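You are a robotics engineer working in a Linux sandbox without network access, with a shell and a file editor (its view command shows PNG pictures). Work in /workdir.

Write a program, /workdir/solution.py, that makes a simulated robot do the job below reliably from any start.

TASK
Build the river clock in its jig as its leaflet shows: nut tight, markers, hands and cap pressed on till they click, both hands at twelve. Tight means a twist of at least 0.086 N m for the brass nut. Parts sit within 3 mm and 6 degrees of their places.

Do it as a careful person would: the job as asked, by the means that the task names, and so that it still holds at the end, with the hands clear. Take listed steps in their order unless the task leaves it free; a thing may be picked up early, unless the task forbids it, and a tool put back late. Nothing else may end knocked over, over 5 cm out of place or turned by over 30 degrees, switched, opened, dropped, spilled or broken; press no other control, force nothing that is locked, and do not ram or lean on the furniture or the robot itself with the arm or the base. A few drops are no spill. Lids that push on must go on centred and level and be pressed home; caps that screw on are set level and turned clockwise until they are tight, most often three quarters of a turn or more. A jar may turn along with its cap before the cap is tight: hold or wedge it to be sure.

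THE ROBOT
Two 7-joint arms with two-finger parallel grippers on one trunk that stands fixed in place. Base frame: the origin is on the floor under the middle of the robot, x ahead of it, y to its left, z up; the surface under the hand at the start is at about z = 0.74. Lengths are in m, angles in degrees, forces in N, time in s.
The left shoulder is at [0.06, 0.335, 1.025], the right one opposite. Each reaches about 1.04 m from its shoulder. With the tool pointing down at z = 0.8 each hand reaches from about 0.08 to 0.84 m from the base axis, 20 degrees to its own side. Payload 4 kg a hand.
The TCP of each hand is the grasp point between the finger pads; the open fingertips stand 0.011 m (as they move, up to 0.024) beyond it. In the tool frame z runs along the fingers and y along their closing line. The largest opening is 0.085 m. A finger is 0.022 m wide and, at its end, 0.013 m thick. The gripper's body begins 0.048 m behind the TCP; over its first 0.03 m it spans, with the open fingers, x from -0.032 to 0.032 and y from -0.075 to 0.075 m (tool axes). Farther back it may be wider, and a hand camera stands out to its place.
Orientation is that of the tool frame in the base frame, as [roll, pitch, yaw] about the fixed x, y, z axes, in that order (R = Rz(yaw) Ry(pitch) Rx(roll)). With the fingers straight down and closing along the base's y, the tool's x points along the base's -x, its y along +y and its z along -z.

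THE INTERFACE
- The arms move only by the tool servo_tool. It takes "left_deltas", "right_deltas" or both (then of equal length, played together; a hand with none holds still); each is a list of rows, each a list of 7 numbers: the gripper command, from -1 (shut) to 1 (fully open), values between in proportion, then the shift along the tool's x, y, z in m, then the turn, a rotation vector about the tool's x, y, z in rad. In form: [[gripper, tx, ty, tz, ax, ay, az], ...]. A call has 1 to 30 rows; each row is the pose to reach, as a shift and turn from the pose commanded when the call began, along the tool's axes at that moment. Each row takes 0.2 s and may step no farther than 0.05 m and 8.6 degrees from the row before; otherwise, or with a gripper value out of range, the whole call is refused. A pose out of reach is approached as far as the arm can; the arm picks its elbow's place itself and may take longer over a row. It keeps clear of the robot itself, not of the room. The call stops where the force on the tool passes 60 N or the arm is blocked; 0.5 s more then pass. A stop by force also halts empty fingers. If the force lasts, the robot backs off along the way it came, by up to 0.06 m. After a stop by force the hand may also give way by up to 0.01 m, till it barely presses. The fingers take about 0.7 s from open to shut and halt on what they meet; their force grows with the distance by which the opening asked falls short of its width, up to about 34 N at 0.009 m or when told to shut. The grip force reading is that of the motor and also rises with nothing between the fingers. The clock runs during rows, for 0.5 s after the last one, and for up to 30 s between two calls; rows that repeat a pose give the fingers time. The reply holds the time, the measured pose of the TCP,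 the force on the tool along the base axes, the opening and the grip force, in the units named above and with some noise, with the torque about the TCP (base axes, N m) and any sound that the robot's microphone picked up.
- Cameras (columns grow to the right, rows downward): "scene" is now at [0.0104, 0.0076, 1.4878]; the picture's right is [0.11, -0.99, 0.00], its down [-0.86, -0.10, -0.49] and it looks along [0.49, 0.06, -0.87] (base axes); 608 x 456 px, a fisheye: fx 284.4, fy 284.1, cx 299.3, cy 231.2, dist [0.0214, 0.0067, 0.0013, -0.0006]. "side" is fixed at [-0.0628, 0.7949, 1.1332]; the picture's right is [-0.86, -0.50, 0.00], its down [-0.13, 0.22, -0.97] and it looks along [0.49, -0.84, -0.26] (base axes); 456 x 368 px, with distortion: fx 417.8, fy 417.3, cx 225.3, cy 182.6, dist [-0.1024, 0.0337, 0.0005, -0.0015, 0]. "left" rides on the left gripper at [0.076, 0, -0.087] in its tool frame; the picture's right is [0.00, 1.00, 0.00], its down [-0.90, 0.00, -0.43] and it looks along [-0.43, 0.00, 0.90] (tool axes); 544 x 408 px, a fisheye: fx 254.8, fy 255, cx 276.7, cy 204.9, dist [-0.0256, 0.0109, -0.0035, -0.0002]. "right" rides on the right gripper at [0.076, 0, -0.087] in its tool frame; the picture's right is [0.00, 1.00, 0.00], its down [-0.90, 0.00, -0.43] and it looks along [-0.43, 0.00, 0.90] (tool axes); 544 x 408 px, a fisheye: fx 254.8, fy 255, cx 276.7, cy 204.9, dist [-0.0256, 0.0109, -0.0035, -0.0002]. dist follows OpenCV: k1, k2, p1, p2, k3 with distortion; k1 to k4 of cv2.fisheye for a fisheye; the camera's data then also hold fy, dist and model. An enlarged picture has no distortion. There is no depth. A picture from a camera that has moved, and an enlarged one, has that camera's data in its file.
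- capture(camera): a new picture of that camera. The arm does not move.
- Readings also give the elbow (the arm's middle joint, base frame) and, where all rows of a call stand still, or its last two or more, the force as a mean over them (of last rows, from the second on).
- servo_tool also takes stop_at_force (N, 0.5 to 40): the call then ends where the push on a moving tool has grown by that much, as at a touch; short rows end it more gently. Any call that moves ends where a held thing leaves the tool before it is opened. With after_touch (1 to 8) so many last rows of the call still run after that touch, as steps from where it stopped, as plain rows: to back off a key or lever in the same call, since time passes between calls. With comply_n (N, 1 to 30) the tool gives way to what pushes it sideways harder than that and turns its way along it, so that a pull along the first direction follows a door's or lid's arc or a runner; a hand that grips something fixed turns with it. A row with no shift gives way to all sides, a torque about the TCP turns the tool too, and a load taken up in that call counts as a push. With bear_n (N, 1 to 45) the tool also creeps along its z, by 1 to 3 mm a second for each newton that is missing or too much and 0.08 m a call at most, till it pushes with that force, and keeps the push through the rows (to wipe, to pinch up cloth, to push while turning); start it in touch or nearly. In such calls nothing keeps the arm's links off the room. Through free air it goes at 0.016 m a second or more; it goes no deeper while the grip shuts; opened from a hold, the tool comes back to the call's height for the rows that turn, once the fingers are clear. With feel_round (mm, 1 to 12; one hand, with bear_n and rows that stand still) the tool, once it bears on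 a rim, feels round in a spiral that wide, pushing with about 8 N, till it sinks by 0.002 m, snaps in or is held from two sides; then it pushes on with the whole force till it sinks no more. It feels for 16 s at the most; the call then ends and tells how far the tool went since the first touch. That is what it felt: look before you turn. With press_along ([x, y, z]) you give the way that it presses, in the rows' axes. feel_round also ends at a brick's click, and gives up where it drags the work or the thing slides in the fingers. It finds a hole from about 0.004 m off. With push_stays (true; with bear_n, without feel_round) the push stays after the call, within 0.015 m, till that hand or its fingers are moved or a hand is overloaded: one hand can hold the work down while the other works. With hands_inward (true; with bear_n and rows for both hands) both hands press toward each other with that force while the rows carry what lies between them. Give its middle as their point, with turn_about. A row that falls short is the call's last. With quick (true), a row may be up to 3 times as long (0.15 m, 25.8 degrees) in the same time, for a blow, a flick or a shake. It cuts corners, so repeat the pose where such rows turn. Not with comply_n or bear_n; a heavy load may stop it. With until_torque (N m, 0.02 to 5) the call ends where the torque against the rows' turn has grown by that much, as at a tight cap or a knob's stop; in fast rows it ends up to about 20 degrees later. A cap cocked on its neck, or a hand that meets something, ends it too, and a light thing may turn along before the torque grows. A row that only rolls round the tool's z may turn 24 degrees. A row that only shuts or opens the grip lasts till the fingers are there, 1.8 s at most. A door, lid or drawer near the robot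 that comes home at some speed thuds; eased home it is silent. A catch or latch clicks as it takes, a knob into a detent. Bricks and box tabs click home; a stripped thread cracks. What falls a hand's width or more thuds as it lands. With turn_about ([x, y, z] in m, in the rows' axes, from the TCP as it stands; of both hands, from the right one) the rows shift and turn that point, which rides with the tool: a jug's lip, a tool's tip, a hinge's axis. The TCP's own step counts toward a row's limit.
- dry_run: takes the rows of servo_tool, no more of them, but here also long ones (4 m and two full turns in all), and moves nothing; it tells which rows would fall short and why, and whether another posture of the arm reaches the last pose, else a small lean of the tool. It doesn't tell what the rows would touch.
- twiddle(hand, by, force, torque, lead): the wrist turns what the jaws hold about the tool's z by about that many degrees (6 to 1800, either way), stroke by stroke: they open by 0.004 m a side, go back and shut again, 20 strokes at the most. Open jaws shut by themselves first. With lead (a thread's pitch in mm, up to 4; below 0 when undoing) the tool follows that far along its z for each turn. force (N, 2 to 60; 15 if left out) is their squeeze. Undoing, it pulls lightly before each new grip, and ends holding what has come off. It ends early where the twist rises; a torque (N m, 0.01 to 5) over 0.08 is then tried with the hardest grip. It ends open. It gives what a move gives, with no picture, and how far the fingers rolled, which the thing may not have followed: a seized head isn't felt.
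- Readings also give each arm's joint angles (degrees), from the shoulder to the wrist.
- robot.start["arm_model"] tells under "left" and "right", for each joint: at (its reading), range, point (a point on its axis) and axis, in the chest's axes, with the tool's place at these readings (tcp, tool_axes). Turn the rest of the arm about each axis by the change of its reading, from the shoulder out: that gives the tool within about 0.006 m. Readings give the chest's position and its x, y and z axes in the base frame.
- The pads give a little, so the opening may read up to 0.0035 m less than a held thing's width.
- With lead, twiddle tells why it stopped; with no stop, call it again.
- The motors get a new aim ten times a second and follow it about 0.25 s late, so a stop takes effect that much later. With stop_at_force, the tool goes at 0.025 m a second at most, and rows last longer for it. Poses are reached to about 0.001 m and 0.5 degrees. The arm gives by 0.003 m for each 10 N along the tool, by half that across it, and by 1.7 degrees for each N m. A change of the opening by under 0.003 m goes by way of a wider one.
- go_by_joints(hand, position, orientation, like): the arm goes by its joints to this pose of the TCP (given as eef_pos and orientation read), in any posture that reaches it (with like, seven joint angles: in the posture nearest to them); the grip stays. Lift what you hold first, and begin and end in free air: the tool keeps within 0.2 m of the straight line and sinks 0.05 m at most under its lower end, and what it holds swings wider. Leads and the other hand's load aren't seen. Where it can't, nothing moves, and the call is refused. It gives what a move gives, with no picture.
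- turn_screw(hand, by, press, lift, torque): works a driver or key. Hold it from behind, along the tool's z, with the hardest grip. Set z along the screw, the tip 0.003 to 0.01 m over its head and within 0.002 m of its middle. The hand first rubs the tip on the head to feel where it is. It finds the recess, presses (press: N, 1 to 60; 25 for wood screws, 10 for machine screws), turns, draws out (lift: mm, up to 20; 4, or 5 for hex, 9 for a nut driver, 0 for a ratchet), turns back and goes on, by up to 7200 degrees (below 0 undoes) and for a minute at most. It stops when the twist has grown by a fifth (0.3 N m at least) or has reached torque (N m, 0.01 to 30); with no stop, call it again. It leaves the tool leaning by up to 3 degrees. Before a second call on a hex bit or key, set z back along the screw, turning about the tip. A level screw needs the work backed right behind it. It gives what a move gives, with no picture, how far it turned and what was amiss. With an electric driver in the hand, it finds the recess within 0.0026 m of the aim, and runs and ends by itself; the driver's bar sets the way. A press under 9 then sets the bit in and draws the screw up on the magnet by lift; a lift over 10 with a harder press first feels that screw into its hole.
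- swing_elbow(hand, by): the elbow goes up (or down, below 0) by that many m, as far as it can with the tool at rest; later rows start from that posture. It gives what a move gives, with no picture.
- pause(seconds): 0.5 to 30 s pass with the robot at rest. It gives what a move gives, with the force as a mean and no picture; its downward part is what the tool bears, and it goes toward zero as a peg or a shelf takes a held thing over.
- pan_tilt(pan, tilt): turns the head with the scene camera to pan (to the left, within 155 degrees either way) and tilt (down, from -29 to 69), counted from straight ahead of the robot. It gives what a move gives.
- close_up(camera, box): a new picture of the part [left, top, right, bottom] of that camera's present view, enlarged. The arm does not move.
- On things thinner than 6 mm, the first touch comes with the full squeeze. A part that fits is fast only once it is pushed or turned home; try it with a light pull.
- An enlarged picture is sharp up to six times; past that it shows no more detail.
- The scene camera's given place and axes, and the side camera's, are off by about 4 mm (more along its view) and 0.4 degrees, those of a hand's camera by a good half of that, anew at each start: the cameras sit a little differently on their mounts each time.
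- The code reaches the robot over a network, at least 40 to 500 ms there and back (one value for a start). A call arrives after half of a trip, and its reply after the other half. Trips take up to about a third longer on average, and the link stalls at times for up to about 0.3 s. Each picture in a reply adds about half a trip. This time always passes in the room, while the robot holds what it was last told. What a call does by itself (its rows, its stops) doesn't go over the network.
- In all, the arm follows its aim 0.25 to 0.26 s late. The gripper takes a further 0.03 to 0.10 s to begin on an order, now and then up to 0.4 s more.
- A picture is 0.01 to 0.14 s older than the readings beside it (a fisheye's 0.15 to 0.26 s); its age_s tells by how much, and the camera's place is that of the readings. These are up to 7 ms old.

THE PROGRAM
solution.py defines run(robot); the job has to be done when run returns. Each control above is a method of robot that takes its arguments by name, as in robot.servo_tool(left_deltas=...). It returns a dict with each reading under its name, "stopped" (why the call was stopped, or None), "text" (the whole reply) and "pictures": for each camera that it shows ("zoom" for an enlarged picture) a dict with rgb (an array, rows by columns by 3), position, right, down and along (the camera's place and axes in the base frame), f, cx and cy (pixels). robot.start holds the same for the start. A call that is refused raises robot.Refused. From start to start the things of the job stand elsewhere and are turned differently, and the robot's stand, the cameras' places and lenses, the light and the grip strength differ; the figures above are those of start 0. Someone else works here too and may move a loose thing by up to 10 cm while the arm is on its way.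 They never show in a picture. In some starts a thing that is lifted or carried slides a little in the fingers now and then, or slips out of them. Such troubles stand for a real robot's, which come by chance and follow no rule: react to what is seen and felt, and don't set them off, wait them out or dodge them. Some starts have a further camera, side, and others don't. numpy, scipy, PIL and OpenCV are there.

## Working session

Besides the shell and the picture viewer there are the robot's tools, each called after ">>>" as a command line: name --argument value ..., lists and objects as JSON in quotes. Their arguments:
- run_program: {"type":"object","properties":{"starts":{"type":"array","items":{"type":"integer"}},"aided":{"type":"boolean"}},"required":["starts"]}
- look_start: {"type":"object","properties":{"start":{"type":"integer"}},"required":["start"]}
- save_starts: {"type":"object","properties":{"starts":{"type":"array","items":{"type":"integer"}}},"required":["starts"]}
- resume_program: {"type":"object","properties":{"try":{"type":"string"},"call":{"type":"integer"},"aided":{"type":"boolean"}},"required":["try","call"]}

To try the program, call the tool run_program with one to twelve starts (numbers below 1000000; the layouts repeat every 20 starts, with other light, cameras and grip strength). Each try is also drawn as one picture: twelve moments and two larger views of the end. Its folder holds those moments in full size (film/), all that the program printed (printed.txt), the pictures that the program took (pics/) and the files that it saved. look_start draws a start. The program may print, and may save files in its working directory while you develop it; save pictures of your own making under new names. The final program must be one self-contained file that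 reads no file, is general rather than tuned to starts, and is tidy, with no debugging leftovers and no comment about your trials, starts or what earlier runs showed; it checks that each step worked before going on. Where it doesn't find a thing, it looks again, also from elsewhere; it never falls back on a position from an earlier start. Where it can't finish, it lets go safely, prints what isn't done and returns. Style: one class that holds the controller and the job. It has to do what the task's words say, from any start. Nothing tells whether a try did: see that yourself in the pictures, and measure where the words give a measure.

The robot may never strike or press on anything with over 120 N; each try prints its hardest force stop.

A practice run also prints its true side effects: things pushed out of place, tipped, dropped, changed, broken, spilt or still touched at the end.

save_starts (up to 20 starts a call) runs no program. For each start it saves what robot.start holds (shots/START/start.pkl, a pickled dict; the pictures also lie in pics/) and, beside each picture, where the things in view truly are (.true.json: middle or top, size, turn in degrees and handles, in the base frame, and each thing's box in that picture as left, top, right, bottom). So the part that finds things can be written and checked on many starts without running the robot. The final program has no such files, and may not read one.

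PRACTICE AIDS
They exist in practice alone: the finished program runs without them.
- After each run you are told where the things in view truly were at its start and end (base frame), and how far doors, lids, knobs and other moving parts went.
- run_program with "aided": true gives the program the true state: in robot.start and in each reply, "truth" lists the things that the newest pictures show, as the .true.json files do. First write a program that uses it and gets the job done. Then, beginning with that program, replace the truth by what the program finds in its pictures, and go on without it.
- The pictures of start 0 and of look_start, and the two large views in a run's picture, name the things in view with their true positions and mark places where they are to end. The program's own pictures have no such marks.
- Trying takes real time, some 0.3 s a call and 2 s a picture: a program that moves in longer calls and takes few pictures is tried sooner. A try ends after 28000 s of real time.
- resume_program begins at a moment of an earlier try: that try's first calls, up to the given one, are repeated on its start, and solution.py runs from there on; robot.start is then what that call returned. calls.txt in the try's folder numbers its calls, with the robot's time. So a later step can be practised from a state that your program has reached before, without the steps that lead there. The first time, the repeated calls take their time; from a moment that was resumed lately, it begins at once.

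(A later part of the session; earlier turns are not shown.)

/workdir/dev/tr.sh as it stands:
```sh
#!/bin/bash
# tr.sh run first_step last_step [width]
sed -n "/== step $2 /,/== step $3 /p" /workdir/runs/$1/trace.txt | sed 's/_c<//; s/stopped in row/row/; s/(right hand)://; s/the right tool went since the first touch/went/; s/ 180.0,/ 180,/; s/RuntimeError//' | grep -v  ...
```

```bash
cd /workdir; sed -n 1701,2000p dev/clock.py
```

```text
    # --- Setting the small parts -----------------------------------------------------------------

    def straighten(self, part, target):
        """Turn a held clock hand to its target's yaw; return a part's offset and a view of it."""
        tcp, turn = self.pose("right")
        offset, yaw = turn.apply(self.in_hand), yaw_of(turn)
        held, score, view = self.see(part, [*(tcp + offset), yaw], 3 * MM, 50)
        if score > FOUND:
            offset, yaw = held[:3] - view.tcp, held[3]
        if part.blade.size:
            change = yawed(target[3] - yaw)
            self.move("right", self.aim["right"][0], change * turn)
            offset = change.apply(offset)
        return offset, view

    def offer(self, part, target):
        """Carry the held part over its target; return the TCP's place for its seat, and a view."""
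        turn = tool(target[3], lean_of(self.aim["right"][1]))
        offset = turn.apply(self.in_hand)
        drop = -offset[2]
        way = np.linspace(self.aim["right"][0], target[:3], 40)
        over_shaft = min(apart(point, self.axis) for point in way) < 0.035
        top = SHAFT_TIP if over_shaft else FACE + 2 * MM
        self.bring("right", at(target, top + 0.012 + part.stem) - offset, turn,
                   TRAY + 0.014 + max(part.stem, -part.bite / 2) + drop)
        if part.stem and over_shaft:
            self.settle("right", at(target, FACE + 0.012 + part.stem + drop))
        self.check_hold("right")
        offset, view = self.straighten(part, target)
        return at(target[:3] - offset, part.seat + drop), view

    def release(self, part):
        self.grip("right", 2 * part.radius + 5.5 * MM)
        self.laid = None

    def see_seated(self, part, target, turn=12):
        """The pose of a part on the shaft as seen from above, or None if it isn't there."""
        gap, over = 2 * part.radius + 0.02, at(target, SHAFT_TIP + 0.035)
        if apart(self.aim["right"][0], target) > 0.01:
            self.travel("right", over, tool(target[3]), gap)
        else:
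            self.rise("right", SHAFT_TIP + 0.03)
            self.gap["right"] = gap
            self.settle("right", over, tool(target[3]) if part.blade.size else None)
        pose, score, view = self.see(part, target, 4 * MM, turn)
        # A part that sits too high seems to lie farther from the camera.
        near = apart(pose, target[:3] + MM * toward(bearing(view.origin - target[:3]))) < 3.6 * MM
        return pose if score > 0.6 * FOUND and near else None

    def confirm(self, part, target, turn=12):
        pose = self.see_seated(part, target, turn)
        if pose is None:
            raise RuntimeError("it doesn't sit on the shaft")
        self.axis = at(self.axis + (pose[:3] - self.axis) / 3, self.axis[2])
        return pose

    def note_set(self, part, pose):
        self.loose = without(self.loose, part)
        self.mounted.append((part, pose))

    def on_shaft(self, part, yaw):
        return np.r_[at(self.axis, part.seat), yaw]

    def set_washer(self, part):
        target = self.on_shaft(part, 90)
        if self.obtain(part, target):
            self.lower("right", self.offer(part, target)[0], part.entry)
            self.release(part)
        self.confirm(part, target)
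        self.note_set(part, target)

    def start_thread(self, target):
        """Put the held nut on its thread and give it a first turn."""
        self.lower("right", self.offer(NUT, target)[0], NUT.entry)
        if self.height("right") > NUT.seat + 5.5 * MM + self.in_hand[2]:
            self.bear("right", 5, feel_round=3)
        place, turn = self.aim["right"]
        self.follow("right", line("right", [(place, turn), (place, tool(target[3] - 140))], MM),
                    bear_n=4)
        self.anchor("right", self.pose("right")[0])
        self.grip("right", 2 * NUT.radius + 8 * MM)

    def set_nut(self):
        target = self.on_shaft(NUT, 130)
        height = NUT.seat + 3 * MM + fingertip(2 * NUT.radius)
        if self.obtain(NUT, target):
            self.start_thread(target)
        else:
            self.travel("right", at(target, height), tool(target[3] - 140), 2 * NUT.radius + 8 * MM)
        for _ in range(9):
            self.aim["right"] = (self.aim["right"][0], tool(target[3] - 140))
            self.anchor("right", at((self.pose("right")[0] + target[:3]) / 2, height))
            reply = self.call("twiddle", hand="right", by=360, force=15, torque=NUT_TORQUE,
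                              lead=NUT_LEAD)
            self.aim["right"], self.gap["right"] = self.pose("right"), self.state["right_opening"]
            if "rose to the torque" in reply["text"]:
                break
            if abs(self.gap["right"] - 2 * NUT.radius - 8 * MM) > 4 * MM:
                raise RuntimeError("the fingers lost it")
        else:
            raise RuntimeError("it doesn't come tight")
        self.confirm(NUT, target)
        self.note_set(NUT, target)

    def push(self):
        """Press on, yielding sideways, unless the part has clicked."""
        if not self.clicks:
            self.bear("right", PRESS_FORCE + 3 * min(self.failures, 4), comply_n=1.5)

    def insert(self, part, place, force=3):
        """Press the held part home and let go of it. A grip across the first frees a jam."""
        self.lower("right", place, part.entry, force)
        self.push()
        for turn in (-90, 90):
            if self.clicks or part.blade.size or self.height("right") < place[2]:
                break
            self.check_hold("right")
            self.release(part)
            self.move("right", self.aim["right"][0], yawed(turn) * self.aim["right"][1])
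            self.take("right", 2 * part.radius)
            self.push()
        self.release(part)

    def press(self, part, target):
        """Press a part home with the fingertips, unless it has clicked."""
        if not self.clicks:
            gap = 2 * part.bore + MM if part.bore else 0
            seated = part.seat + part.top + fingertip(gap)
            self.travel("right", at(target, seated + 0.014), tool(target[3]), gap)
            if not self.probe("right", 0.017, 3, 1.5 * MM):
                raise RuntimeError("it isn't in its place")
            self.push()
            if not self.clicks and abs(self.height("right") - seated) > MM:
                raise RuntimeError("it didn't click")
            self.clicks += 1

    def set_marker(self, hour):
        part = marker(hour)
        hole = np.r_[at(self.axis + HOUR_RADIUS * toward(self.twelve - 30 * hour), FACE), 90]
        if self.obtain(part, hole):
            place, view = self.offer(part, hole)
            seen, score = fit(view, arc(hole_radius(hour), 0), hole, [4 * MM, 4 * MM, 0, 0], MM)
            if score > FOUND:
                place += (seen - hole)[:3]
                self.twelve += wrap(bearing(seen[:3] - self.axis) - bearing(hole[:3] - self.axis)) / 2
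            self.insert(part, place)
        self.press(part, hole)
        self.note_set(part, hole)

    def check_markers(self):
        """Press the markers again if one has popped out since its step, and look at the dial."""
        for part, hole in self.mounted:
            if self.popped and part.stem:
                self.clicks = 0
                with suppress(RuntimeError):
                    self.press(part, hole)
        self.popped = False
        self.check_dial(marked=True)

    def twelve_on_shaft(self, part):
        return self.on_shaft(part, (self.jig[3] + self.twelve) / 2)

    def turn_to_twelve(self, part, slack):
        """Twist a clock hand loose, turn it and press it on again, until it is fast at twelve."""
        target = self.twelve_on_shaft(part)
        for _ in range(4):
            pose = self.confirm(part, target, 180)
            pose[3] = wrap(pose[3])
            if abs(pose[3] - target[3]) < slack and self.clicks:
                return
            if self.grasp(part, pose + [0, 0, 1.5 * MM, 0]):
                twist = np.copysign(LOOSENING_TWIST, target[3] - pose[3])
                self.move("right", self.aim["right"][0], tool(pose[3] + twist))
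                self.straighten(part, target)
                self.push()
                self.release(part)
        raise RuntimeError("it isn't fast at twelve")

    def set_hand(self, part):
        target = self.twelve_on_shaft(part)
        if self.obtain(part, target):
            self.insert(part, self.offer(part, target)[0], 5)
        self.press(part, target)
        self.turn_to_twelve(part, 2.5)
        self.note_set(part, target)

    def set_cap(self):
        target = self.on_shaft(CAP, 90)
        if self.obtain(CAP, target):
            self.insert(CAP, self.offer(CAP, target)[0])
        self.press(CAP, target)
        self.confirm(CAP, target)
        self.note_set(CAP, target)

    def check_hands(self):
        """Look at the upper hand once more; set both anew if one has popped off since its step."""
        for part in (HOUR, MINUTE) if self.popped else (MINUTE,):
            self.clicks = int(not self.popped)
            self.turn_to_twelve(part, 4)

    # --- The job ---------------------------------------------------------------------------------

    def steps(self):
        return [
            ("finding the jig", self.prepare),
            ("movement", self.set_movement),
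            ("rubber washer", partial(self.set_washer, RUBBER)),
            ("dial", self.set_dial),
            ("steel washer", partial(self.set_washer, STEEL)),
            ("nut", self.set_nut),
            ("dial check", self.check_dial),
            *((f"marker {hour}", partial(self.set_marker, hour))
              for hour in (12, 3, 6, 9, 4, 5, 7, 8, 10, 11, 1, 2)),
            ("marker check", self.check_markers),
            ("hour hand", partial(self.set_hand, HOUR)),
            ("minute hand", partial(self.set_hand, MINUTE)),
            ("cap", self.set_cap),
            ("hand check", self.check_hands),
        ]

    def attempt(self, name, step):
        """Do a step, anew if it goes wrong; whether it worked."""
        self.begin_step()
        for _ in range(TRIES):
            try:
                self.unhand()
                step()
                return True
            except (RuntimeError, self.robot.Refused) as trouble:
                print(f"{name}: {trouble}")
                self.failures += 1
        return False

    def clear_away(self, hand):
        self.put_back(hand)
        self.park(hand)

    def build(self):
        steps = self.steps()
        while steps and self.attempt(*steps[0]):
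            steps.pop(0)
        for hand in ("right", "left"):
            self.attempt(f"clearing the {hand} hand", partial(self.clear_away, hand))
        if steps:
            print("Not done:", ", ".join(name for name, _ in steps))
        else:
            print("The clock is built.")


def run(robot):
    ClockBuilder(robot).build()
```

```bash
cd /workdir; cat runs/058_start203/printed.txt | cut -c1-300 | head -20; echo; dev/tr.sh 058_start203 2 9 170 | tail -n +1 | head -150
```

```text
75:snap 122:pop 125:snap off: it isn't fast at twelve
off: it isn't fast at twelve
Traceback (most recent call last):
  File "solution.py", line 2077, in run
    try: b.build()
         ~~~~~~~^^
  File "solution.py", line 1943, in build
    self.attempt(f"clearing the {hand} hand", partial(self.clear_away, hand))
    ~~~~~~~~~~~~^^^^^^^^^^^^^^^^^^^^^^^^^^^^^^^^^^^^^^^^^^^^^^^^^^^^^^^^^^^^^
  File "solution.py", line 2055, in attempt
    STATES[self.count] = (_N[0], _pk.dumps(d))
                                 ~~~~~~~~~^^^
AttributeError: Can't get local object '_off.<locals>.<lambda>'

t 304.9 calls 203

== step 2 fake after call 63
== step 3 off after call 63
64 t114.6 settle<travel r [540.1 -241.8 811.6] 179.8,-0.1,0.3 F[-0.3 -0.4 -0.4] op24.3
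    FIT#19 see<grasp score 0.65 at [542.5 -240.7 756.0] yaw -2.3 d [3.6 0.8 0.0] -2.3
66 t117.7 settle<descend r [542.4 -242.0 781.4] 179.8,-0.1,-1.8 F[0.2 0.5 0.6] op24.0
67 t118.8 grip<take r [542.4 -242.1 781.4] 179.8,-0.1,-1.9 F[-0.8 -0.4 1.5] op13.4
70 t126.6 settle<bring r [466.2 68.3 892.3] 180.1,-0.1,4.9 F[-0.3 0.1 -0.3] op13.4
71 t127.9 settle<bring r [466.3 68.2 892.4] 180.1,-0.1,4.9 F[1.1 -0.4 0.9] op13.4
    FIT#20 see<straighten score 0.41 at [465.9 68.2 867.0] yaw 4.8 d [-0.5 -0.1 0.0] -0.1
73 t129.6 straighten<offer r [466.2 69.4 890.5] 180.1,-0.1,4.9 F[-0.6 0.7 -0.3] op13.4
74 t130.9 lower<insert r [465.4 70.3 882.9] 180.1,-0.1,4.9 F[0.4 0.2 -0.2] op13.4
75 t134.5 bear<lower r [466.1 69.7 862.6] 180.1,-0.1,4.9 F[-0.7 -0.7 4.2] op13.4 heard: snap
77 t136.4 grip<release r [466.0 69.6 862.4] 180.1,-0.2,4.9 F[0.4 0.0 -0.5] op18.5
80 t140.6 settle<see_seated r [466.3 69.4 888.1] 180,-0.2,0.0 F[0.0 -0.1 0.0] op33.7
    FIT#21 see<see_seated score 0.44 at [465.0 70.1 835.3] yaw 4.9 d [-0.5 -0.1 0.0] 5.0
84 t146.1 settle<travel r [465.0 69.2 892.1] 179.9,-0.1,4.8 F[-0.9 1.5 0.0] op24.3
    FIT#22 see<grasp score 0.46 at [465.2 70.9 836.8] yaw 4.5 d [0.2 0.8 0.0] -0.4
86 t148.9 settle<descend r [466.8 70.0 862.0] 179.9,-0.2,4.8 F[-0.3 0.4 -1.0] op24.3
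88 t151.7 settle<descend r [464.6 69.3 863.2] 180,-0.2,4.8 F[-0.1 0.3 0.6] op24.3
90 t154.4 settle<descend r [465.6 70.4 862.9] 179.9,-0.2,4.8 F[-0.1 0.1 -0.1] op24.3
91 t155.5 grip<take r [465.8 70.3 863.1] 179.9,-0.2,4.3 F[0.4 -0.2 1.4] op13.6
92 t156.9 turn_to_twelve<set_hand r [464.5 69.2 863.7] 180,0.0,-17.1 F[1.7 0.1 0.5] op12.5
    FIT#23 see<straighten score 0.32 at [465.9 70.0 837.4] yaw 3.4 d [2.1 0.6 0.0] 20.5
94 t158.4 straighten<turn_to_twelve r [464.2 68.9 863.5] 180,0.0,-20.3 F[2.2 -0.3 3.4] op12.4
95 t159.4 grip<release r [463.7 71.1 863.3] 180,0.0,-20.4 F[0.1 -1.2 2.9] op18.8
98 t164.1 settle<see_seated r [464.4 70.9 888.6] 179.9,0.1,-0.3 F[-0.6 0.3 -0.2] op34.0
    FIT#24 see<see_seated score 0.44 at [464.7 70.6 835.3] yaw 5.1 d [-0.7 0.5 0.0] 5.2
102 t169.7 settle<travel r [465.0 71.2 891.3] 179.7,0.1,5.1 F[-0.3 -0.3 -0.3] op24.8
    FIT#25 see<grasp score 0.50 at [466.2 70.5 836.8] yaw 4.7 d [1.5 -0.1 0.0] -0.4
104 t172.6 settle<descend r [465.0 70.7 862.4] 179.8,0.1,4.6 F[-0.5 0.2 -0.3] op24.8
105 t173.8 grip<take r [465.0 70.6 862.5] 179.8,0.1,4.6 F[-0.2 -0.8 0.3] op13.2
106 t175.5 turn_to_twelve<set_hand r [466.2 71.1 862.7] 180.1,-0.3,-16.9 F[0.4 -1.8 4.4] op12.4
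    FIT#26 see<straighten score 0.31 at [467.3 71.3 837.0] yaw 2.4 d [-0.2 0.6 0.0] 19.3
108 t177.1 straighten<turn_to_twelve r [466.0 71.0 862.7] 180.2,-0.4,-19.5 F[-0.9 -0.8 2.3] op12.4
109 t178.1 grip<release r [465.0 71.4 863.2] 180.1,-0.4,-19.5 F[0.0 0.4 -0.8] op18.6
112 t182.7 settle<see_seated r [465.9 71.7 888.4] 179.8,0.1,-0.3 F[-0.5 0.6 0.8] op34.0
    FIT#27 see<see_seated score 0.45 at [466.4 71.3 835.3] yaw 4.5 d [0.9 1.1 0.0] 4.6
116 t188.2 settle<travel r [465.3 71.9 891.7] 179.8,0.0,4.6 F[-0.1 -0.8 0.3] op23.7
    FIT#28 see<grasp score 0.49 at [466.8 70.0 836.8] yaw 4.2 d [0.5 -1.3 0.0] -0.3
118 t191.2 settle<descend r [468.0 70.2 863.8] 179.8,0.0,4.1 F[0.5 0.6 0.9] op23.7
120 t193.9 settle<descend r [468.1 70.9 862.3] 179.9,-0.1,4.1 F[-0.3 -0.2 -0.7] op23.7
121 t195.0 grip<take r [468.1 70.9 862.2] 179.8,-0.1,4.1 F[0.4 0.1 0.6] op13.7
122 t196.4 turn_to_twelve<set_hand r [469.0 69.3 861.9] 180.1,-0.1,-17.5 F[0.6 -0.4 2.3] op13.7 heard: pop
    FIT#29 see<straighten score 0.38 at [466.8 70.3 836.5] yaw -13.0 d [-0.9 0.6 0.0] 4.5
124 t198.1 straighten<turn_to_twelve r [467.8 69.5 864.0] 180.1,0.0,-4.5 F[1.1 0.1 0.0] op13.7
125 t201.8 bear<push r [467.5 70.5 861.6] 180.7,-0.5,-4.7 F[-1.2 -0.3 17.4] op13.7 heard: snap
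127 t203.7 grip<release r [467.8 70.7 861.8] 180.2,-0.1,-4.7 F[-0.8 0.4 1.2] op18.4
130 t207.9 settle<see_seated r [466.2 70.4 887.5] 180.1,-0.1,-0.1 F[-0.2 0.3 0.2] op33.6
    FIT#30 see<see_seated score 0.44 at [465.9 71.3 835.3] yaw -8.5 d [0.5 1.1 0.0] -8.4
134 t213.6 settle<travel r [465.4 71.8 890.0] 180.1,0.0,-8.6 F[0.1 0.0 0.1] op24.5
    FIT#31 see<grasp score 0.50 at [466.8 70.3 836.8] yaw -8.5 d [0.9 -1.0 0.0] 0.0
136 t216.5 settle<descend r [466.8 69.7 862.9] 180.1,0.0,-8.6 F[0.5 -0.8 -0.3] op24.5
137 t217.8 grip<take r [466.9 69.8 863.3] 180.2,0.0,-8.6 F[0.3 -0.4 0.4] op13.6
138 t219.2 turn_to_twelve<set_hand r [467.1 70.2 863.9] 180,-0.1,13.7 F[-0.6 1.3 0.7] op12.9
    FIT#32 see<straighten score 0.35 at [466.0 71.0 837.4] yaw -6.6 d [-1.0 0.8 0.0] -20.3
140 t220.8 straighten<turn_to_twelve r [466.9 70.4 863.7] 180.1,-0.3,20.0 F[-1.0 1.4 2.3] op12.9
141 t221.9 grip<release r [466.3 69.0 864.1] 180,-0.2,20.3 F[0.2 -0.2 1.1] op19.1
!!  off ("it isn't fast at twelve")
144 t226.5 settle<see_seated r [467.0 70.6 888.9] 180,0.2,0.1 F[0.5 1.0 0.5] op34.2
    FIT#33 see<see_seated score 0.42 at [465.7 69.2 835.3] yaw -8.5 d [0.1 -1.6 0.0] -8.4
148 t232.3 settle<travel r [465.0 69.6 892.1] 180.1,0.2,-8.4 F[0.0 -0.6 -0.1] op24.1
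    FIT#34 see<grasp score 0.50 at [466.3 70.4 836.8] yaw -8.6 d [0.6 1.1 0.0] -0.1
150 t235.2 settle<descend r [468.6 69.8 861.9] 180.1,0.2,-8.4 F[-0.1 -0.6 0.9] op24.1
152 t238.0 settle<descend r [466.8 70.3 862.0] 180.1,0.2,-8.4 F[0.7 0.2 0.0] op24.1
153 t239.2 grip<take r [466.8 70.3 861.8] 180.1,0.2,-8.4 F[-0.2 0.2 -0.6] op13.5
154 t240.7 turn_to_twelve<set_hand r [465.7 70.4 863.3] 179.8,-0.3,13.6 F[0.4 -0.2 1.8] op12.8
    FIT#35 see<straighten score 0.38 at [468.0 70.7 838.3] yaw -6.2 d [2.5 0.5 0.0] -19.8
156 t242.3 straighten<turn_to_twelve r [465.3 70.2 863.3] 179.7,-0.3,19.5 F[-0.2 1.2 2.8] op12.8
157 t243.4 grip<release r [465.3 70.1 863.0] 179.7,-0.4,19.5 F[-0.1 1.0 1.6] op19.4
160 t248.0 settle<see_seated r [465.6 70.6 887.2] 180.2,-0.1,0.1 F[-0.1 -0.9 1.2] op32.8
    FIT#36 see<see_seated score 0.46 at [466.7 70.4 835.3] yaw -8.2 d [1.0 -0.5 0.0] -8.1
164 t253.9 settle<travel r [466.5 70.4 893.5] 180.2,-0.1,-8.4 F[0.4 -0.8 0.3] op24.0
    FIT#37 see<grasp score 0.49 at [465.9 70.0 836.8] yaw -8.3 d [-0.7 -0.4 0.0] -0.1
166 t256.9 settle<descend r [466.9 69.6 862.5] 180.2,-0.1,-8.4 F[0.6 0.1 0.1] op24.0
167 t257.9 grip<take r [466.9 69.6 862.7] 180.2,-0.1,-8.4 F[-0.5 -0.3 1.2] op13.5
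168 t259.4 turn_to_twelve<set_hand r [466.1 69.4 862.8] 180.2,-0.3,13.9 F[-0.3 3.0 2.5] op12.9
    FIT#38 see<straighten score 0.35 at [466.1 69.4 836.9] yaw -6.4 d [0.9 0.1 0.0] -20.3
170 t261.0 straighten<turn_to_twelve r [465.6 69.4 862.7] 180.2,-0.4,19.8 F[0.9 0.9 1.8] op12.9
171 t262.0 grip<release r [465.9 69.7 863.4] 180.3,-0.4,20.4 F[-0.2 0.6 1.8] op19.0
174 t266.7 settle<see_seated r [465.0 71.5 888.5] 179.9,0.0,-0.2 F[-0.3 0.2 0.2] op33.0
    FIT#39 see<see_seated score 0.45 at [466.6 70.3 835.3] yaw -8.7 d [0.9 -0.6 0.0] -8.7
178 t272.6 settle<travel r [467.6 70.4 891.1] 179.8,0.1,-8.5 F[0.1 0.1 0.4] op24.0
    FIT#40 see<grasp score 0.52 at [467.3 69.7 836.8] yaw -8.7 d [0.7 -0.6 0.0] 0.0
180 t275.6 settle<descend r [466.6 70.6 860.2] 179.7,0.1,-8.5 F[0.1 0.4 0.5] op24.0
182 t278.3 settle<descend r [468.5 70.0 861.9] 179.8,0.1,-8.5 F[0.5 0.6 -0.5] op24.0
183 t279.6 grip<take r [468.4 70.0 862.0] 179.8,0.1,-8.5 F[-0.3 0.3 0.9] op13.4
184 t281.0 turn_to_twelve<set_hand r [468.2 68.8 863.8] 179.9,-0.2,13.1 F[0.8 1.4 1.6] op13.1
    FIT#41 see<straighten score 0.34 at [468.4 69.3 838.6] yaw -6.2 d [1.0 0.8 0.0] -19.3
186 t282.6 straighten<turn_to_twelve r [466.5 69.3 864.0] 180,-0.4,18.7 F[-0.1 1.6 0.9] op13.1
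187 t283.7 grip<release r [467.5 67.7 862.8] 180,-0.3,19.2 F[0.8 -0.5 1.4] op19.5
190 t288.3 settle<see_seated r [465.8 70.4 888.7] 180,0.0,0.1 F[-0.3 0.7 -0.5] op32.8
    FIT#42 see<see_seated score 0.42 at [465.7 70.8 835.3] yaw -8.0 d [0.1 0.0 0.0] -7.9
194 t294.1 settle<travel r [465.4 71.5 891.5] 180.2,0.0,-7.8 F[0.2 -0.2 0.4] op24.0
    FIT#43 see<grasp score 0.49 at [467.0 70.5 836.8] yaw -8.5 d [1.2 -0.4 0.0] -0.4
196 t297.0 settle<descend r [465.3 70.3 861.0] 180.1,0.0,-8.3 F[-0.6 0.3 -0.4] op24.0
198 t299.8 settle<descend r [466.7 70.0 862.1] 180.2,0.0,-8.3 F[0.2 -0.1 0.3] op24.0
199 t300.8 grip<take r [466.7 70.0 862.2] 180.1,0.0,-8.3 F[0.4 -0.6 -0.4] op13.5
200 t302.3 turn_to_twelve<set_hand r [466.7 71.1 863.6] 179.8,0.2,13.8 F[-0.7 -0.9 3.2] op12.6
    FIT#44 see<straighten score 0.39 at [468.5 71.2 838.2] yaw -6.4 d [1.7 0.2 0.0] -20.2
202 t303.8 straighten<turn_to_twelve r [466.4 71.0 863.5] 179.7,0.1,19.7 F[-1.5 -0.1 2.0] op12.6
203 t304.9 grip<release r [467.4 68.9 863.6] 179.6,0.1,20.1 F[-0.6 -1.2 1.6] op19.0
!!  off ("it isn't fast at twelve")
```

```bash
cd /workdir; cat dev/wrap.py; cat /tmp/c.py; cat /tmp/last.py
```

```text
# ================= development wrapper =================
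import pickle as _pk, sys as _sys, traceback as _tb, re as _re
_LOG = open('trace.txt', 'w'); _OV = []; _N = [0]; _STEP = ['']
def _log(*a): print(*a, file=_LOG); _LOG.flush()
def _r(v, k=1000): return '[' + ' '.join(f'{x*k:.1f}' for x in v) + ']'
_fit = fit
def fit(view, outline, guess, spans, step):
    pose, score = _fit(view, outline, guess, spans, step)
    f = _sys._getframe(1); name = f.f_code.co_name
    if name == 'fit_solid':
        if 'finer' not in f.f_locals: return pose, score
        guess = f.f_locals['guess']; f = f.f_back; name = f.f_code.co_name
    if name == '<genexpr>' or name == '<listcomp>': f = f.f_back; name = f.f_code.co_name
    if name in ('see', 'fit_dial', 'see_dial'): name += '<' + f.f_back.f_code.co_name
    _log(f'    FIT#{len(_OV)} {name} score {score:.2f} at {_r(pose[:3])} yaw {pose[3]:.1f} d {_r(pose[:3]-np.array(guess)[:3])} {pose[3]-guess[3]:.1f}')
    uv = project(view, placed(outline, np.array([pose])))[0, :, 0]
    c = (uv.min(0)+uv.max(0))/2; r = np.ptp(uv, axis=0).max()*0.75+25
    A = np.array([[160/r, 0, 160-160/r*c[0]], [0, 160/r, 160-160/r*c[1]]])
    im = cv2.warpAffine(view.rgb, A, (320, 320), flags=cv2.INTER_AREA)
    for p in uv @ A[:, :2].T + A[:, 2]: cv2.circle(im, tuple(np.round(p*16).astype(int)), 14, (255, 0, 255), -1, cv2.LINE_AA, 4)
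    _OV.append((f'{len(_OV)} {_STEP[0]} {name.split("<")[-1]} {score:.2f}', cv2.imencode('.jpg', im[..., ::-1])[1].tobytes()))
    return pose, score
_NAMES = {id(v): k for k, v in list(globals().items()) if isinstance(v, SimpleNamespace)}
_TRUE = dict(RUBBER='rubber', STEEL='steel', NUT='nut', BRASS='brass hour', MAPLE='maple', HOUR='hour hand', MINUTE='minute', CAP='cap')
_CASES, _CHANGES, _B = [], [], [None]
def _pack(v): return {**vars(v), 'rgb': cv2.imencode('.jpg', v.rgb, [1, 95])[1]}
def _unpack(v): return SimpleNamespace(**{**v, 'rgb': cv2.imdecode(v['rgb'], 1)})
def _things():
    th = _B[0].state.get('truth') or []
    return th['things'] if isinstance(th, dict) else th
_fit_tumbled = fit_tumbled
def fit_tumbled(views, part, colours, guess, known, tilts):
    f = _fit_tumbled(views, part, colours, guess, known, tilts)
    return f if _sys._getframe(1).f_code.co_name == '<genexpr>' else _note(f, views, part, colours, guess, known)
def _note(f, views, part, colours, guess, known):
    name = _NAMES[id(part)]
    th = sorted([t for t in _things() if _TRUE[name] in t['name']], key=lambda t: apart(t['centre'], guess))[:1]
    _log(f'    TUMBLED#{len(_CASES)} {name} ev {f.evidence:.0f} score {f.score:.2f} guess {_r(guess)} at {_r(f.middle)} yaw {f.yaw:.0f} tilt {f.tilt:.0f} roll {f.roll}', *[f"TRUE {_r(t['centre'])} {t['yaw']} {t['tilt']}" for t in th])
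    _CASES.append(dict(part=name, guess=guess, views=[_pack(v) for v in views], found=vars(f), truth=th, step=_STEP[0], colours=colours.astype('f2'), known=[(_NAMES[id(p)], q) for p, q in known])); return f
_spot_changes = spot_changes
def spot_changes(view, earlier, known):
    out = _spot_changes(view, earlier, known); _log('    CHANGES', *[_r(p.centre[:2]) for p in out][:8])
    _CHANGES.append(dict(view=_pack(view), earlier=_pack(earlier), known=[(_NAMES[id(p)], q) for p, q in known], step=_STEP[0])); return out
class Logged(ClockBuilder):
    seen = []
    def call(self, control, **kw):
        _N[0] += 1; reply = super().call(control, **kw)
        if 't' in reply and control != 'dry_run' and (_sys._getframe(1).f_code.co_name != 'anchor' or reply['stopped']):
            h = kw.get('hand') or ('left' if 'left_deltas' in kw else 'right'); s = self.state
            f = _sys._getframe(1); names = []
            while f and f.f_code.co_name != 'attempt': names.append(f.f_code.co_name); f = f.f_back
            extra = [l[:110] for l in reply['text'].split('\n') if not l.startswith(('t:', 'left_', 'right_', 'chest', 'head', 'stops so far', 'truth', 'hardest')) and 'joints allow' not in l]
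            extra = [_re.sub(r'the force on the tool changed.*', 'touch', e).replace('the commanded pose is now', '') for e in extra if e]
            o = s[h+'_orientation']
            if 'left_deltas' in kw and 'right_deltas' in kw:
                extra = [f"| r {_r(s['right_eef_pos'])} F{_r(s['right_ft_force'],1)}"] + extra
            _log(f"{_N[0]} t{s['t']} {'<'.join([n for n in names if n not in ("follow","move","carry","_c")][:2])} {h[0]} {_r(s[h+'_eef_pos'])} {o[0]%360:.1f},{o[1]:.1f},{o[2]:.1f} F{_r(s[h+'_ft_force'],1)} op{s[h+'_opening']*1000:.1f}", *extra, *([f"ELBOW {s['right_elbow']}"] if s['right_elbow'][1] < -0.36 else []))
        return reply
    def look(self, camera, point, half):
        v = super().look(camera, point, half)
        self.seen.append((_N[0], _STEP[0], {k: x for k, x in vars(v).items() if k != 'rgb'})); return v
    def fit_marker(self, *a): return _note(super().fit_marker(*a), *a)
    def plan_grip(self, part, found):
        g = super().plan_grip(part, found); lean = -g.turn.as_euler('xyz', degrees=True)[1]
        _log(f'    PLAN cost {g.cost:.0f} yaw {g.yaw:.0f} lean {lean:.0f} later {g.later:.0f} tips {_r(g.tips)} plain {g.plain} thin {g.thin} ground {self.ground(found.middle):.3f}'); return g
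    countdown = None
    def arm_drop(self, hand, most):
        if self.dropped.count(_STEP[0]) < DROPS.get(_STEP[0], 1) and _re.search(DROP, _STEP[0]):
            self.dropped = self.dropped + (_STEP[0],); rng = np.random.default_rng(int(self.state['t'] * 10)); self.drop_hand = hand
            self.countdown = int(rng.integers(2, 5) if rng.random() < 0.15 else rng.integers(5, most))
    def offer(self, part, target):
        self.arm_drop('right', 38 if part.stem else 30)
        return super().offer(part, target)
    def bring(self, hand, *a):
        if hand == 'left': self.arm_drop('left', 30)
        return super().bring(hand, *a)
    dropped = ()
    def follow(self, hand, poses, **options):
        if self.countdown is not None and hand == self.drop_hand:
            if self.countdown >= len(poses) and not options: self.countdown -= len(poses)
            else:
                n = 0 if options else self.countdown; self.countdown = None
                if n > 20: super().follow(hand, poses[:n - 5]); poses, n = poses[n - 5:], 5
                poses = (list(poses) + [poses[-1]] * 4)[:n + 4]; rows = self.rows(hand, poses)
                for row in rows[hand + '_deltas'][n:]: row[0] = 2 * (self.state[hand + '_opening'] + 0.008) / FULL_OPENING - 1
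                _log('    DROP at', _r(poses[n][0])); self.call('servo_tool', **rows); self.aim[hand] = poses[-1]
                self.gap[hand] = self.state[hand + '_opening']; self.rise(hand, self.aim[hand][0][2] + 0.02 + 0.05 * (hand == 'left')); self.grip(hand, 0)
                raise RuntimeError('forced drop')
        return super().follow(hand, poses, **options)
    def steps(self):
        return super().steps()[FIRST:LAST]
    def attempt(self, name, step):
        self.count = getattr(self, 'count', -1) + 1; _STEP[0] = name
        d = {k: v for k, v in vars(self).items() if k not in ('robot', 'lens', 'views', 'reference')}
        d['state'] = {k: v for k, v in self.state.items() if k not in ('pictures', 'truth')}
        d['loose'] = [_NAMES[id(p)] for p in self.loose]
        for k in ('stock', 'mounted'): d[k] = [(_NAMES[id(p)], q) for p, q in d[k]]
        d['colours'] = {_NAMES[k]: c.astype('f2') if c.any() else 0 for k, c in self.colours.items()}
        if self.count < 7 or self.count == FIRST: REFS[self.count] = ([_pack(v) for v in self.views], [[_pack(v) for v in g] for g in self.reference])
        STATES[self.count] = (_N[0], _pk.dumps(d))
        _log(f'== step {self.count} {name} after call {_N[0]}')
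        def traced():
            try: step()
            except Exception as e:
                _log('!! ', name, repr(e))
                raise
        ok = super().attempt(name, traced)
        if not ok and GO_ON and name.startswith(('rubber', 'steel', 'nut', 'marker', 'hour', 'minute', 'cap')):
            print('SKIPPED', name); super().attempt('clear', partial(self.put_back, 'right')); return True
        return ok
STATES, REFS = {}, {}; GO_ON = False; DROPS = {}
def restore(robot):
    old = _pk.load(open(RESUME, 'rb')); b = Logged.__new__(Logged); _N[0], d = old['states'][FIRST]; vars(b).update(_pk.loads(d))
    views, ref = old['refs'][max(k for k in old['refs'] if k <= FIRST)]
    b.robot, b.lens, b.views, b.reference = robot, old['lens'], [_unpack(v) for v in views], [[_unpack(v) for v in g] for g in ref]; b.count -= 1
    b.loose = [globals()[n] for n in b.loose]
    b.colours = {id(globals()[k]): np.zeros((48, 48, 48)) + c for k, c in b.colours.items()}
    for k in ('stock', 'mounted'): setattr(b, k, [(globals()[n], q) for n, q in getattr(b, k)])
    return b
def run(robot):
    b = _B[0] = restore(robot) if RESUME else Logged(robot)
    try: b.build()
    except Exception: print(_tb.format_exc()[-900:])
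    print('t', b.state.get('t'), 'calls', _N[0])
    _pk.dump(dict(states=STATES, refs=REFS, lens=b.lens, ov=_OV, seen=b.seen, cases=_CASES, changes=_CHANGES), open('dev.pkl', 'wb'))
import sys; sys.path.insert(0,'/workdir/dev')
from cases import *
cs={c['id']:c for r in {i.split('#')[0] for i in sys.argv[1].split(',')} for c in load(r.replace(':','_start'))}; ims=[];labs=[]
for i in sys.argv[1].split(','):
    c=cs[i]; part=getattr(clock,c['part']); views=[unpack(v) for v in c['views']]
    f=fit_tumbled(views,part,c['colours'].astype(float),c['guess'],[(getattr(clock,n),q) for n,q in c['known']],part.tilts) if len(sys.argv)>2 else SimpleNamespace(**c['found'])
    ims.append(tiles(views,part,f,240)); labs.append(f"{i} {c['part'][:3]} s{f.score:.2f} e{f.evidence:.0f} t{f.tilt:.0f} r{getattr(f,'roll',0)}")
montage(ims,'/tmp/m.png',3,None,labs)
import sys,glob,cv2,numpy as np
ims=[]
for d in sorted(glob.glob(f'/workdir/runs/{sys.argv[1]}_*')):
    f=sorted(glob.glob(d+'/pics/*_zoom.png'),key=lambda s:int(s.split('/')[-1].split('_')[0]))[-1]
    im=cv2.resize(cv2.imread(f),(300,300),interpolation=cv2.INTER_AREA); cv2.putText(im,d.split('start')[-1],(4,18),0,0.6,(0,255,255),2); ims.append(im)
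while len(ims)%5: ims.append(ims[0]*0)
cv2.imwrite('/tmp/m.png',np.vstack([np.hstack(ims[i:i+5]) for i in range(0,len(ims),5)]))
```

```bash
cd /workdir; for s in 201 208; do head -5 runs/058_start$s/printed.txt | cut -c1-300; done; dev/tr.sh 058_start201 2 12 150 | head -90
```

```text
81:snap | bump popped False | 114:snap 146:snap hand check: it doesn't sit on the shaft
hand check: it doesn't sit on the shaft
Not done: hand check
t 309.9 calls 159
75:snap 97:snap | bump popped False | 129:snap hand check: it doesn't sit on the shaft
hand check: it doesn't sit on the shaft
Not done: hand check
t 249.8 calls 142
== step 2 fake after call 67
== step 3 hour hand after call 67
68 t124.0 settle<travel r [556.8 -252.4 811.8] 180,-0.2,0.0 F[0.3 0.6 -0.1] op24.6
    FIT#19 see<grasp score 0.66 at [559.5 -251.6 756.0] yaw -1.3 d [3.6 0.9 0.0] -1.3
70 t127.1 settle<descend r [559.5 -250.3 780.5] 180,-0.3,-0.9 F[-0.1 0.5 0.2] op24.6
72 t129.9 settle<descend r [558.5 -252.4 781.6] 180,-0.1,-1.3 F[0.0 0.0 0.8] op24.6
73 t130.9 grip<take r [558.5 -252.4 781.8] 180,-0.1,-1.3 F[-0.2 -0.7 -0.4] op13.9
76 t138.7 settle<bring r [462.6 71.1 889.8] 180,-0.1,0.1 F[-0.5 0.0 0.1] op13.9
77 t139.9 settle<bring r [462.7 70.9 889.6] 180,-0.1,0.1 F[0.7 -0.9 0.2] op13.9
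    FIT#20 see<straighten score 0.42 at [461.9 70.6 863.8] yaw -0.3 d [-1.8 -0.3 0.0] -0.4
79 t141.5 straighten<offer r [462.7 70.9 889.6] 180,-0.1,0.1 F[0.7 0.2 -0.6] op13.9
80 t142.8 lower<insert r [465.5 69.8 882.9] 180,-0.1,0.1 F[-0.6 -1.2 -0.5] op13.9
81 t146.4 bear<lower r [465.4 70.2 863.0] 179.9,-0.3,0.1 F[1.1 -1.7 5.9] op13.9 heard: snap
83 t148.5 grip<release r [466.0 71.2 862.7] 179.9,-0.2,0.6 F[-1.4 -0.5 -0.2] op18.1
86 t152.7 settle<see_seated r [465.0 72.7 888.7] 180,-0.2,0.1 F[-0.1 -0.5 -0.2] op33.5
    FIT#21 see<see_seated score 0.50 at [464.9 71.5 835.3] yaw -0.8 d [0.1 0.7 0.0] -0.7
== step 4 bump after call 87
90 t158.1 settle<travel r [489.7 92.7 858.8] 179.9,-0.1,0.1 F[0.5 0.1 -0.4] op0.1
91 t161.3 shift<_bump r [488.9 79.7 858.2] 180,-0.2,0.1 F[-1.3 0.3 -0.2] op0.1
92 t163.0 shift<_bump r [488.5 92.9 857.8] 179.9,-0.1,0.1 F[-0.1 0.4 0.0] op0.1
== step 5 minute hand after call 92
95 t170.1 settle<travel r [553.3 -305.1 811.6] 180,-0.1,0.1 F[0.3 -0.5 0.3] op24.9
    FIT#22 see<grasp score 0.63 at [557.0 -304.1 756.0] yaw -1.5 d [3.4 0.4 0.0] -1.5
97 t173.1 settle<descend r [555.3 -303.2 782.1] 179.9,-0.1,-1.2 F[0.0 -0.5 -0.1] op24.9
99 t176.1 settle<descend r [558.2 -303.1 780.9] 179.9,-0.2,-1.2 F[-0.2 0.2 -0.1] op24.9
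101 t178.8 settle<descend r [558.2 -303.2 782.2] 179.9,-0.1,-1.2 F[0.3 0.2 -0.1] op24.9
103 t181.5 settle<descend r [557.5 -303.0 782.5] 179.9,-0.2,-1.2 F[0.2 -0.1 -0.9] op24.9
105 t184.2 settle<descend r [558.0 -303.7 781.5] 179.9,-0.1,-1.2 F[0.1 -0.1 -0.4] op24.9
106 t185.3 grip<take r [558.0 -303.7 781.7] 180,-0.2,-1.7 F[0.3 -0.1 -0.1] op13.8
109 t193.0 settle<bring r [471.0 51.3 891.5] 180.1,0.1,0.0 F[0.5 -0.8 0.1] op13.8
110 t194.9 settle<bring r [465.9 70.7 891.7] 179.9,-0.2,-0.1 F[0.1 0.5 0.7] op13.8
    FIT#23 see<straighten score 0.45 at [465.9 70.2 866.0] yaw 1.2 d [1.0 -0.5 0.0] 1.3
112 t196.5 straighten<offer r [465.9 70.2 891.2] 179.9,-0.2,-1.4 F[-0.3 0.5 -0.1] op13.8
113 t197.8 lower<insert r [465.3 70.3 881.8] 179.9,-0.2,-1.4 F[0.6 0.1 -0.4] op13.8
114 t201.4 bear<lower r [465.2 70.9 869.0] 180,-0.3,-1.4 F[1.6 0.2 3.8] op13.8 heard: snap
116 t203.3 grip<release r [465.1 70.9 869.0] 180,-0.2,-1.4 F[0.8 -0.1 -0.4] op19.3
119 t207.5 settle<see_seated r [463.4 71.6 886.4] 179.9,-0.2,-0.1 F[-0.7 0.2 0.5] op33.2
    FIT#24 see<see_seated score 0.52 at [465.9 69.9 842.2] yaw -0.2 d [1.0 -1.2 0.0] -0.1
== step 6 cap after call 120
123 t216.6 settle<travel r [562.3 -184.7 816.4] 179.8,0.1,120.1 F[-0.1 0.1 -0.4] op23.5
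124 t217.6 settle<travel r [561.4 -183.7 811.6] 179.8,0.0,120.1 F[-0.6 -0.4 0.4] op23.5
    FIT#25 see<grasp score 0.52 at [558.0 -181.8 756.0] yaw 120.0 d [-2.5 1.7 0.0] 0.0
126 t220.5 settle<descend r [559.3 -181.0 780.6] 179.8,0.1,120.1 F[0.5 0.4 0.3] op23.5
128 t223.2 settle<descend r [557.8 -180.0 780.7] 179.8,0.0,120.1 F[0.4 0.4 0.2] op23.5
130 t225.9 settle<descend r [558.0 -182.3 780.9] 179.8,0.0,120.1 F[-0.5 0.1 0.0] op23.5
131 t227.2 grip<take r [557.5 -182.1 782.5] 179.8,0.1,120.1 F[0.7 -0.4 1.8] op12.5
134 t235.1 settle<bring r [467.2 69.8 891.8] 179.8,0.1,90.4 F[-0.2 -1.2 0.1] op12.5
    FIT#26 see<straighten score 0.49 at [465.7 70.6 865.3] yaw 90.4 d [-1.6 0.8 0.0] 0.0
136 t236.9 lower<insert r [466.6 69.9 884.1] 179.9,0.1,90.4 F[-0.3 0.4 -0.6] op12.5
137 t240.6 bear<lower r [465.4 71.1 880.1] 179.8,0.1,90.4 F[0.6 -1.0 2.3] op12.5
139 t245.2 bear<lower r [466.2 69.4 879.5] 179.9,0.0,90.2 F[-0.8 0.4 3.2] op12.5
141 t263.3 bear<lower r [462.8 71.7 877.2] 179.8,0.1,90.3 F[0.8 -0.9 2.7] op12.5 went: [-0.0021, 0.0001, -0.0028]
144 t284.1 bear<lower r [464.4 70.2 875.6] 180,0.3,91.0 F[1.4 -0.2 2.8] op12.5 went: [-0.0025, 0.0006, -0.0027]
146 t288.6 bear<push r [464.0 70.5 874.3] 179.7,-0.6,90.0 F[-0.5 -0.6 16.9] op12.5 heard: snap
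148 t290.9 grip<release r [464.2 69.9 875.1] 180,-0.1,90.0 F[0.7 -0.2 -0.6] op18.1
151 t294.9 settle<see_seated r [465.1 70.9 888.6] 180,-0.1,90.0 F[-0.5 0.1 -0.9] op33.3
    FIT#27 see<see_seated score 0.62 at [464.9 70.3 848.3] yaw 90.0 d [-0.3 -0.4 0.0] 0.0
== step 7 hand check after call 152
153 t299.9 settle<see_seated r [466.6 71.2 888.2] 180.1,0.2,0.2 F[-0.4 0.7 -0.2] op33.3
    FIT#28 see<see_seated score 0.28 at [461.4 71.6 842.2] yaw 0.0 d [-3.7 1.0 0.0] 0.1
!!  hand check ("it doesn't sit on the shaft")
155 t303.1 settle<see_seated r [466.6 71.2 888.2] 180.1,0.2,0.2 F[0.1 1.2 0.1] op33.3
    FIT#29 see<see_seated score 0.28 at [461.3 71.8 842.2] yaw -0.5 d [-3.7 1.2 0.0] -0.4
!!  hand check ("it doesn't sit on the shaft")
== step 8 clearing the right hand after call 156
== step 9 clearing the left hand after call 159
```

```bash
cd /workdir; ls runs | grep 057; for d in runs/057_*; do echo $d; grep -E "heard|FIT" $d/trace.txt | tail -32 | cut -c1-140; done | head -80
```

```text
057_start201
057_start204
runs/057_start201
    FIT#7 fit_dial<spot_dial score 0.29 at [544.6 298.9 808.0] yaw 230.2 d [-2.5 -1.0 0.0] -39.8
    FIT#8 spot_movement score 0.70 at [380.3 265.8 740.0] yaw 8.4 d [-0.9 -1.7 0.0] 0.0
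    FIT#9 fetch_movement score 0.60 at [380.6 266.9 740.0] yaw 8.0 d [0.3 1.1 0.0] -0.4
    FIT#10 calibrate score 0.40 at [-0.8 0.4 1.7] yaw 0.0 d [-0.8 0.4 1.7] 0.0
    FIT#11 calibrate score 0.34 at [-1.1 0.4 2.0] yaw 0.0 d [-1.1 0.4 2.0] 0.0
    FIT#12 check_movement score 0.67 at [464.7 72.0 789.0] yaw 0.4 d [-1.2 2.9 0.0] 0.5
    FIT#13 see<grasp score 0.65 at [558.8 -251.4 756.0] yaw -1.2 d [2.3 1.1 0.0] -1.2
    FIT#14 see<straighten score 0.42 at [464.2 74.2 866.6] yaw -0.5 d [-0.4 -0.6 0.0] -0.6
69 t141.0 bear<lower r [465.1 71.2 863.0] 179.9,-0.2,0.5 F[0.2 -0.6 -0.2] op13.6 the right tool went since the first touch: [-0.0009, -0.001
    FIT#15 see<see_seated score 0.48 at [465.6 69.6 835.3] yaw -0.2 d [0.9 -2.3 0.0] -0.1
    FIT#16 see<see_seated score 0.48 at [465.5 69.6 835.3] yaw -0.1 d [0.8 -2.3 0.0] -0.0
    FIT#17 see<grasp score 0.51 at [466.4 70.5 836.8] yaw -0.7 d [0.8 0.8 0.0] -0.6
84 t161.0 turn<<lambda> r [466.4 71.1 863.0] 179.8,-0.1,7.3 F[0.6 0.5 -0.2] op13.5 heard: pop
91 t174.4 bear<push r [463.9 72.4 866.3] 180.3,-0.5,0.3 F[0.1 -0.1 16.0] op6.8 heard: snap
    FIT#18 see<see_seated score 0.46 at [464.5 70.8 835.3] yaw 14.9 d [-0.2 -1.1 0.0] 15.0
    FIT#19 see<grasp score 0.51 at [465.8 71.2 836.8] yaw 14.6 d [1.3 0.4 0.0] -0.3
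103 t190.6 turn<<lambda> r [465.5 71.4 863.8] 179.9,-0.1,-1.3 F[0.8 -0.4 0.9] op13.7 heard: pop
104 t194.2 bear<push r [465.4 70.8 862.4] 180.1,-0.1,-1.3 F[-0.4 -0.3 18.3] op13.7 heard: snap
    FIT#20 see<see_seated score 0.45 at [464.5 70.6 835.3] yaw -1.0 d [-0.2 -1.4 0.0] -0.9
    FIT#21 see<grasp score 0.65 at [557.0 -304.1 756.0] yaw -1.3 d [1.9 0.4 0.0] -1.3
    FIT#22 see<straighten score 0.45 at [465.8 68.1 864.4] yaw -0.1 d [0.5 -0.2 0.0] -0.2
167 t304.2 bear<lower r [465.7 70.7 868.3] 180.2,-0.2,0.0 F[0.8 -0.1 4.8] op13.6 heard: snap
    FIT#23 see<see_seated score 0.52 at [465.7 70.3 842.2] yaw 0.0 d [0.9 -0.4 0.0] 0.1
    FIT#24 see<see_seated score 0.53 at [465.8 70.3 842.2] yaw -0.1 d [1.0 -0.4 0.0] 0.0
    FIT#25 see<grasp score 0.53 at [467.0 70.7 843.7] yaw 0.0 d [1.1 0.4 0.0] 0.1
184 t326.8 turn<<lambda> r [468.2 70.8 869.4] 180.1,0.2,8.1 F[-0.7 -0.3 -0.3] op13.6 heard: pop
190 t337.2 shift<probe r [465.1 71.7 872.2] 179.9,0.1,0.0 F[0.5 -0.3 -0.3] op4.1 heard: snap stopped in row 12 (right hand): touch
    FIT#26 see<see_seated score 0.55 at [465.4 71.3 842.2] yaw 13.9 d [0.6 0.7 0.0] 14.0
    FIT#27 see<grasp score 0.54 at [466.6 70.5 843.7] yaw 14.0 d [1.2 -0.8 0.0] 0.1
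201 t352.9 turn<<lambda> r [466.3 71.6 869.6] 180.1,0.0,-1.9 F[0.0 0.3 2.2] op13.7 heard: pop
202 t356.5 bear<push r [467.8 69.7 868.2] 180.4,-0.1,-1.8 F[-0.8 0.5 16.4] op13.7 heard: snap
    FIT#28 see<see_seated score 0.54 at [467.1 71.2 842.2] yaw -2.0 d [2.3 0.6 0.0] -1.9
runs/057_start204
    FIT#7 fit_dial<spot_dial score 0.31 at [541.3 267.1 808.0] yaw 308.4 d [-3.8 1.7 0.0] 38.4
    FIT#8 spot_movement score 0.71 at [381.0 285.9 740.0] yaw -8.2 d [-1.5 -2.6 0.0] 0.6
    FIT#9 fetch_movement score 0.59 at [381.7 289.2 740.0] yaw -8.1 d [0.6 3.3 0.0] 0.1
    FIT#10 calibrate score 0.38 at [-1.2 -2.3 -2.8] yaw 0.0 d [-1.2 -2.3 -2.8] 0.0
    FIT#11 calibrate score 0.39 at [-0.9 -1.9 -3.7] yaw 0.0 d [-0.9 -1.9 -3.7] 0.0
    FIT#12 check_movement score 0.67 at [464.3 68.5 789.0] yaw 0.2 d [-1.1 0.2 0.0] -0.1
    FIT#13 see<grasp score 0.63 at [554.3 -229.2 756.0] yaw 0.7 d [6.4 1.3 0.0] 0.7
    FIT#14 see<straighten score 0.43 at [463.7 67.5 864.1] yaw 0.0 d [-0.7 -0.3 0.0] -0.3
57 t109.2 bear<lower r [465.7 69.5 862.3] 180.3,-0.2,0.7 F[2.4 1.7 4.0] op13.4 heard: snap
    FIT#15 see<see_seated score 0.48 at [465.3 69.5 835.3] yaw 0.6 d [1.0 1.0 0.0] 0.3
    FIT#16 see<see_seated score 0.50 at [465.3 69.5 835.3] yaw 0.6 d [1.0 1.0 0.0] 0.3
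    FIT#17 see<grasp score 0.49 at [465.9 69.6 836.8] yaw 0.9 d [0.6 0.1 0.0] 0.3
    FIT#18 see<see_seated score 0.47 at [465.2 69.9 835.3] yaw 1.0 d [0.9 1.4 0.0] 0.7
    FIT#19 see<grasp score 0.50 at [466.5 69.2 836.8] yaw 0.3 d [1.3 -0.8 0.0] -0.7
91 t156.4 turn<<lambda> r [466.0 68.0 862.6] 180.2,0.0,-15.5 F[-0.1 0.2 0.0] op13.8 heard: pop
92 t160.0 bear<push r [467.7 70.0 861.9] 180.7,-0.3,-15.9 F[-1.1 -0.4 18.2] op13.8 heard: snap
    FIT#20 see<see_seated score 0.48 at [465.8 70.2 835.3] yaw -10.2 d [1.5 1.7 0.0] -10.5
    FIT#21 see<grasp score 0.63 at [554.0 -281.8 756.0] yaw 0.8 d [6.4 0.8 0.0] 0.8
    FIT#22 see<straighten score 0.43 at [464.3 68.6 866.5] yaw 0.8 d [-0.7 -0.4 0.0] 0.7
151 t261.2 bear<lower r [465.3 70.8 868.6] 180.0,-0.3,-0.3 F[2.9 -0.8 4.5] op13.6 heard: snap
    FIT#23 see<see_seated score 0.54 at [464.0 69.0 842.2] yaw 0.6 d [-1.2 -0.7 0.0] 0.3
    FIT#24 see<see_seated score 0.52 at [464.1 69.0 842.2] yaw 0.5 d [-1.1 -0.7 0.0] 0.2
    FIT#25 see<grasp score 0.54 at [464.9 70.4 843.7] yaw 0.6 d [0.7 1.4 0.0] 0.1
166 t280.0 turn<<lambda> r [464.0 70.3 869.1] 179.8,-0.2,8.3 F[0.4 -1.0 -0.6] op13.7 heard: pop
172 t290.3 shift<probe r [466.1 71.0 873.2] 179.9,-0.1,0.6 F[0.0 0.7 0.2] op5.2 heard: snap stopped in row 12 (right hand): touch
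    FIT#26 see<see_seated score 0.52 at [465.6 69.6 842.2] yaw 14.8 d [0.4 0.0 0.0] 14.4
    FIT#27 see<grasp score 0.50 at [466.9 70.6 843.7] yaw 14.8 d [1.3 0.9 0.0] 0.0
187 t310.2 turn<<lambda> r [466.7 70.4 869.5] 179.9,-0.2,-1.2 F[0.8 0.3 0.1] op13.7 heard: pop
188 t313.8 bear<push r [468.2 70.8 865.6] 180.3,-0.5,-1.0 F[-0.1 -1.2 18.4] op13.7 heard: snap
203 t339.4 shift<<lambda> r [465.1 69.8 865.8] 179.8,0.0,-0.9 F[0.7 0.2 0.2] op13.7 heard: pop
205 t344.4 bear<push r [466.7 69.7 866.2] 180.3,-0.4,-1.1 F[-1.9 -1.1 18.2] op13.7 heard: snap
    FIT#28 see<see_seated score 0.53 at [465.1 69.2 842.2] yaw -0.7 d [-0.2 -0.5 0.0] -1.1
```

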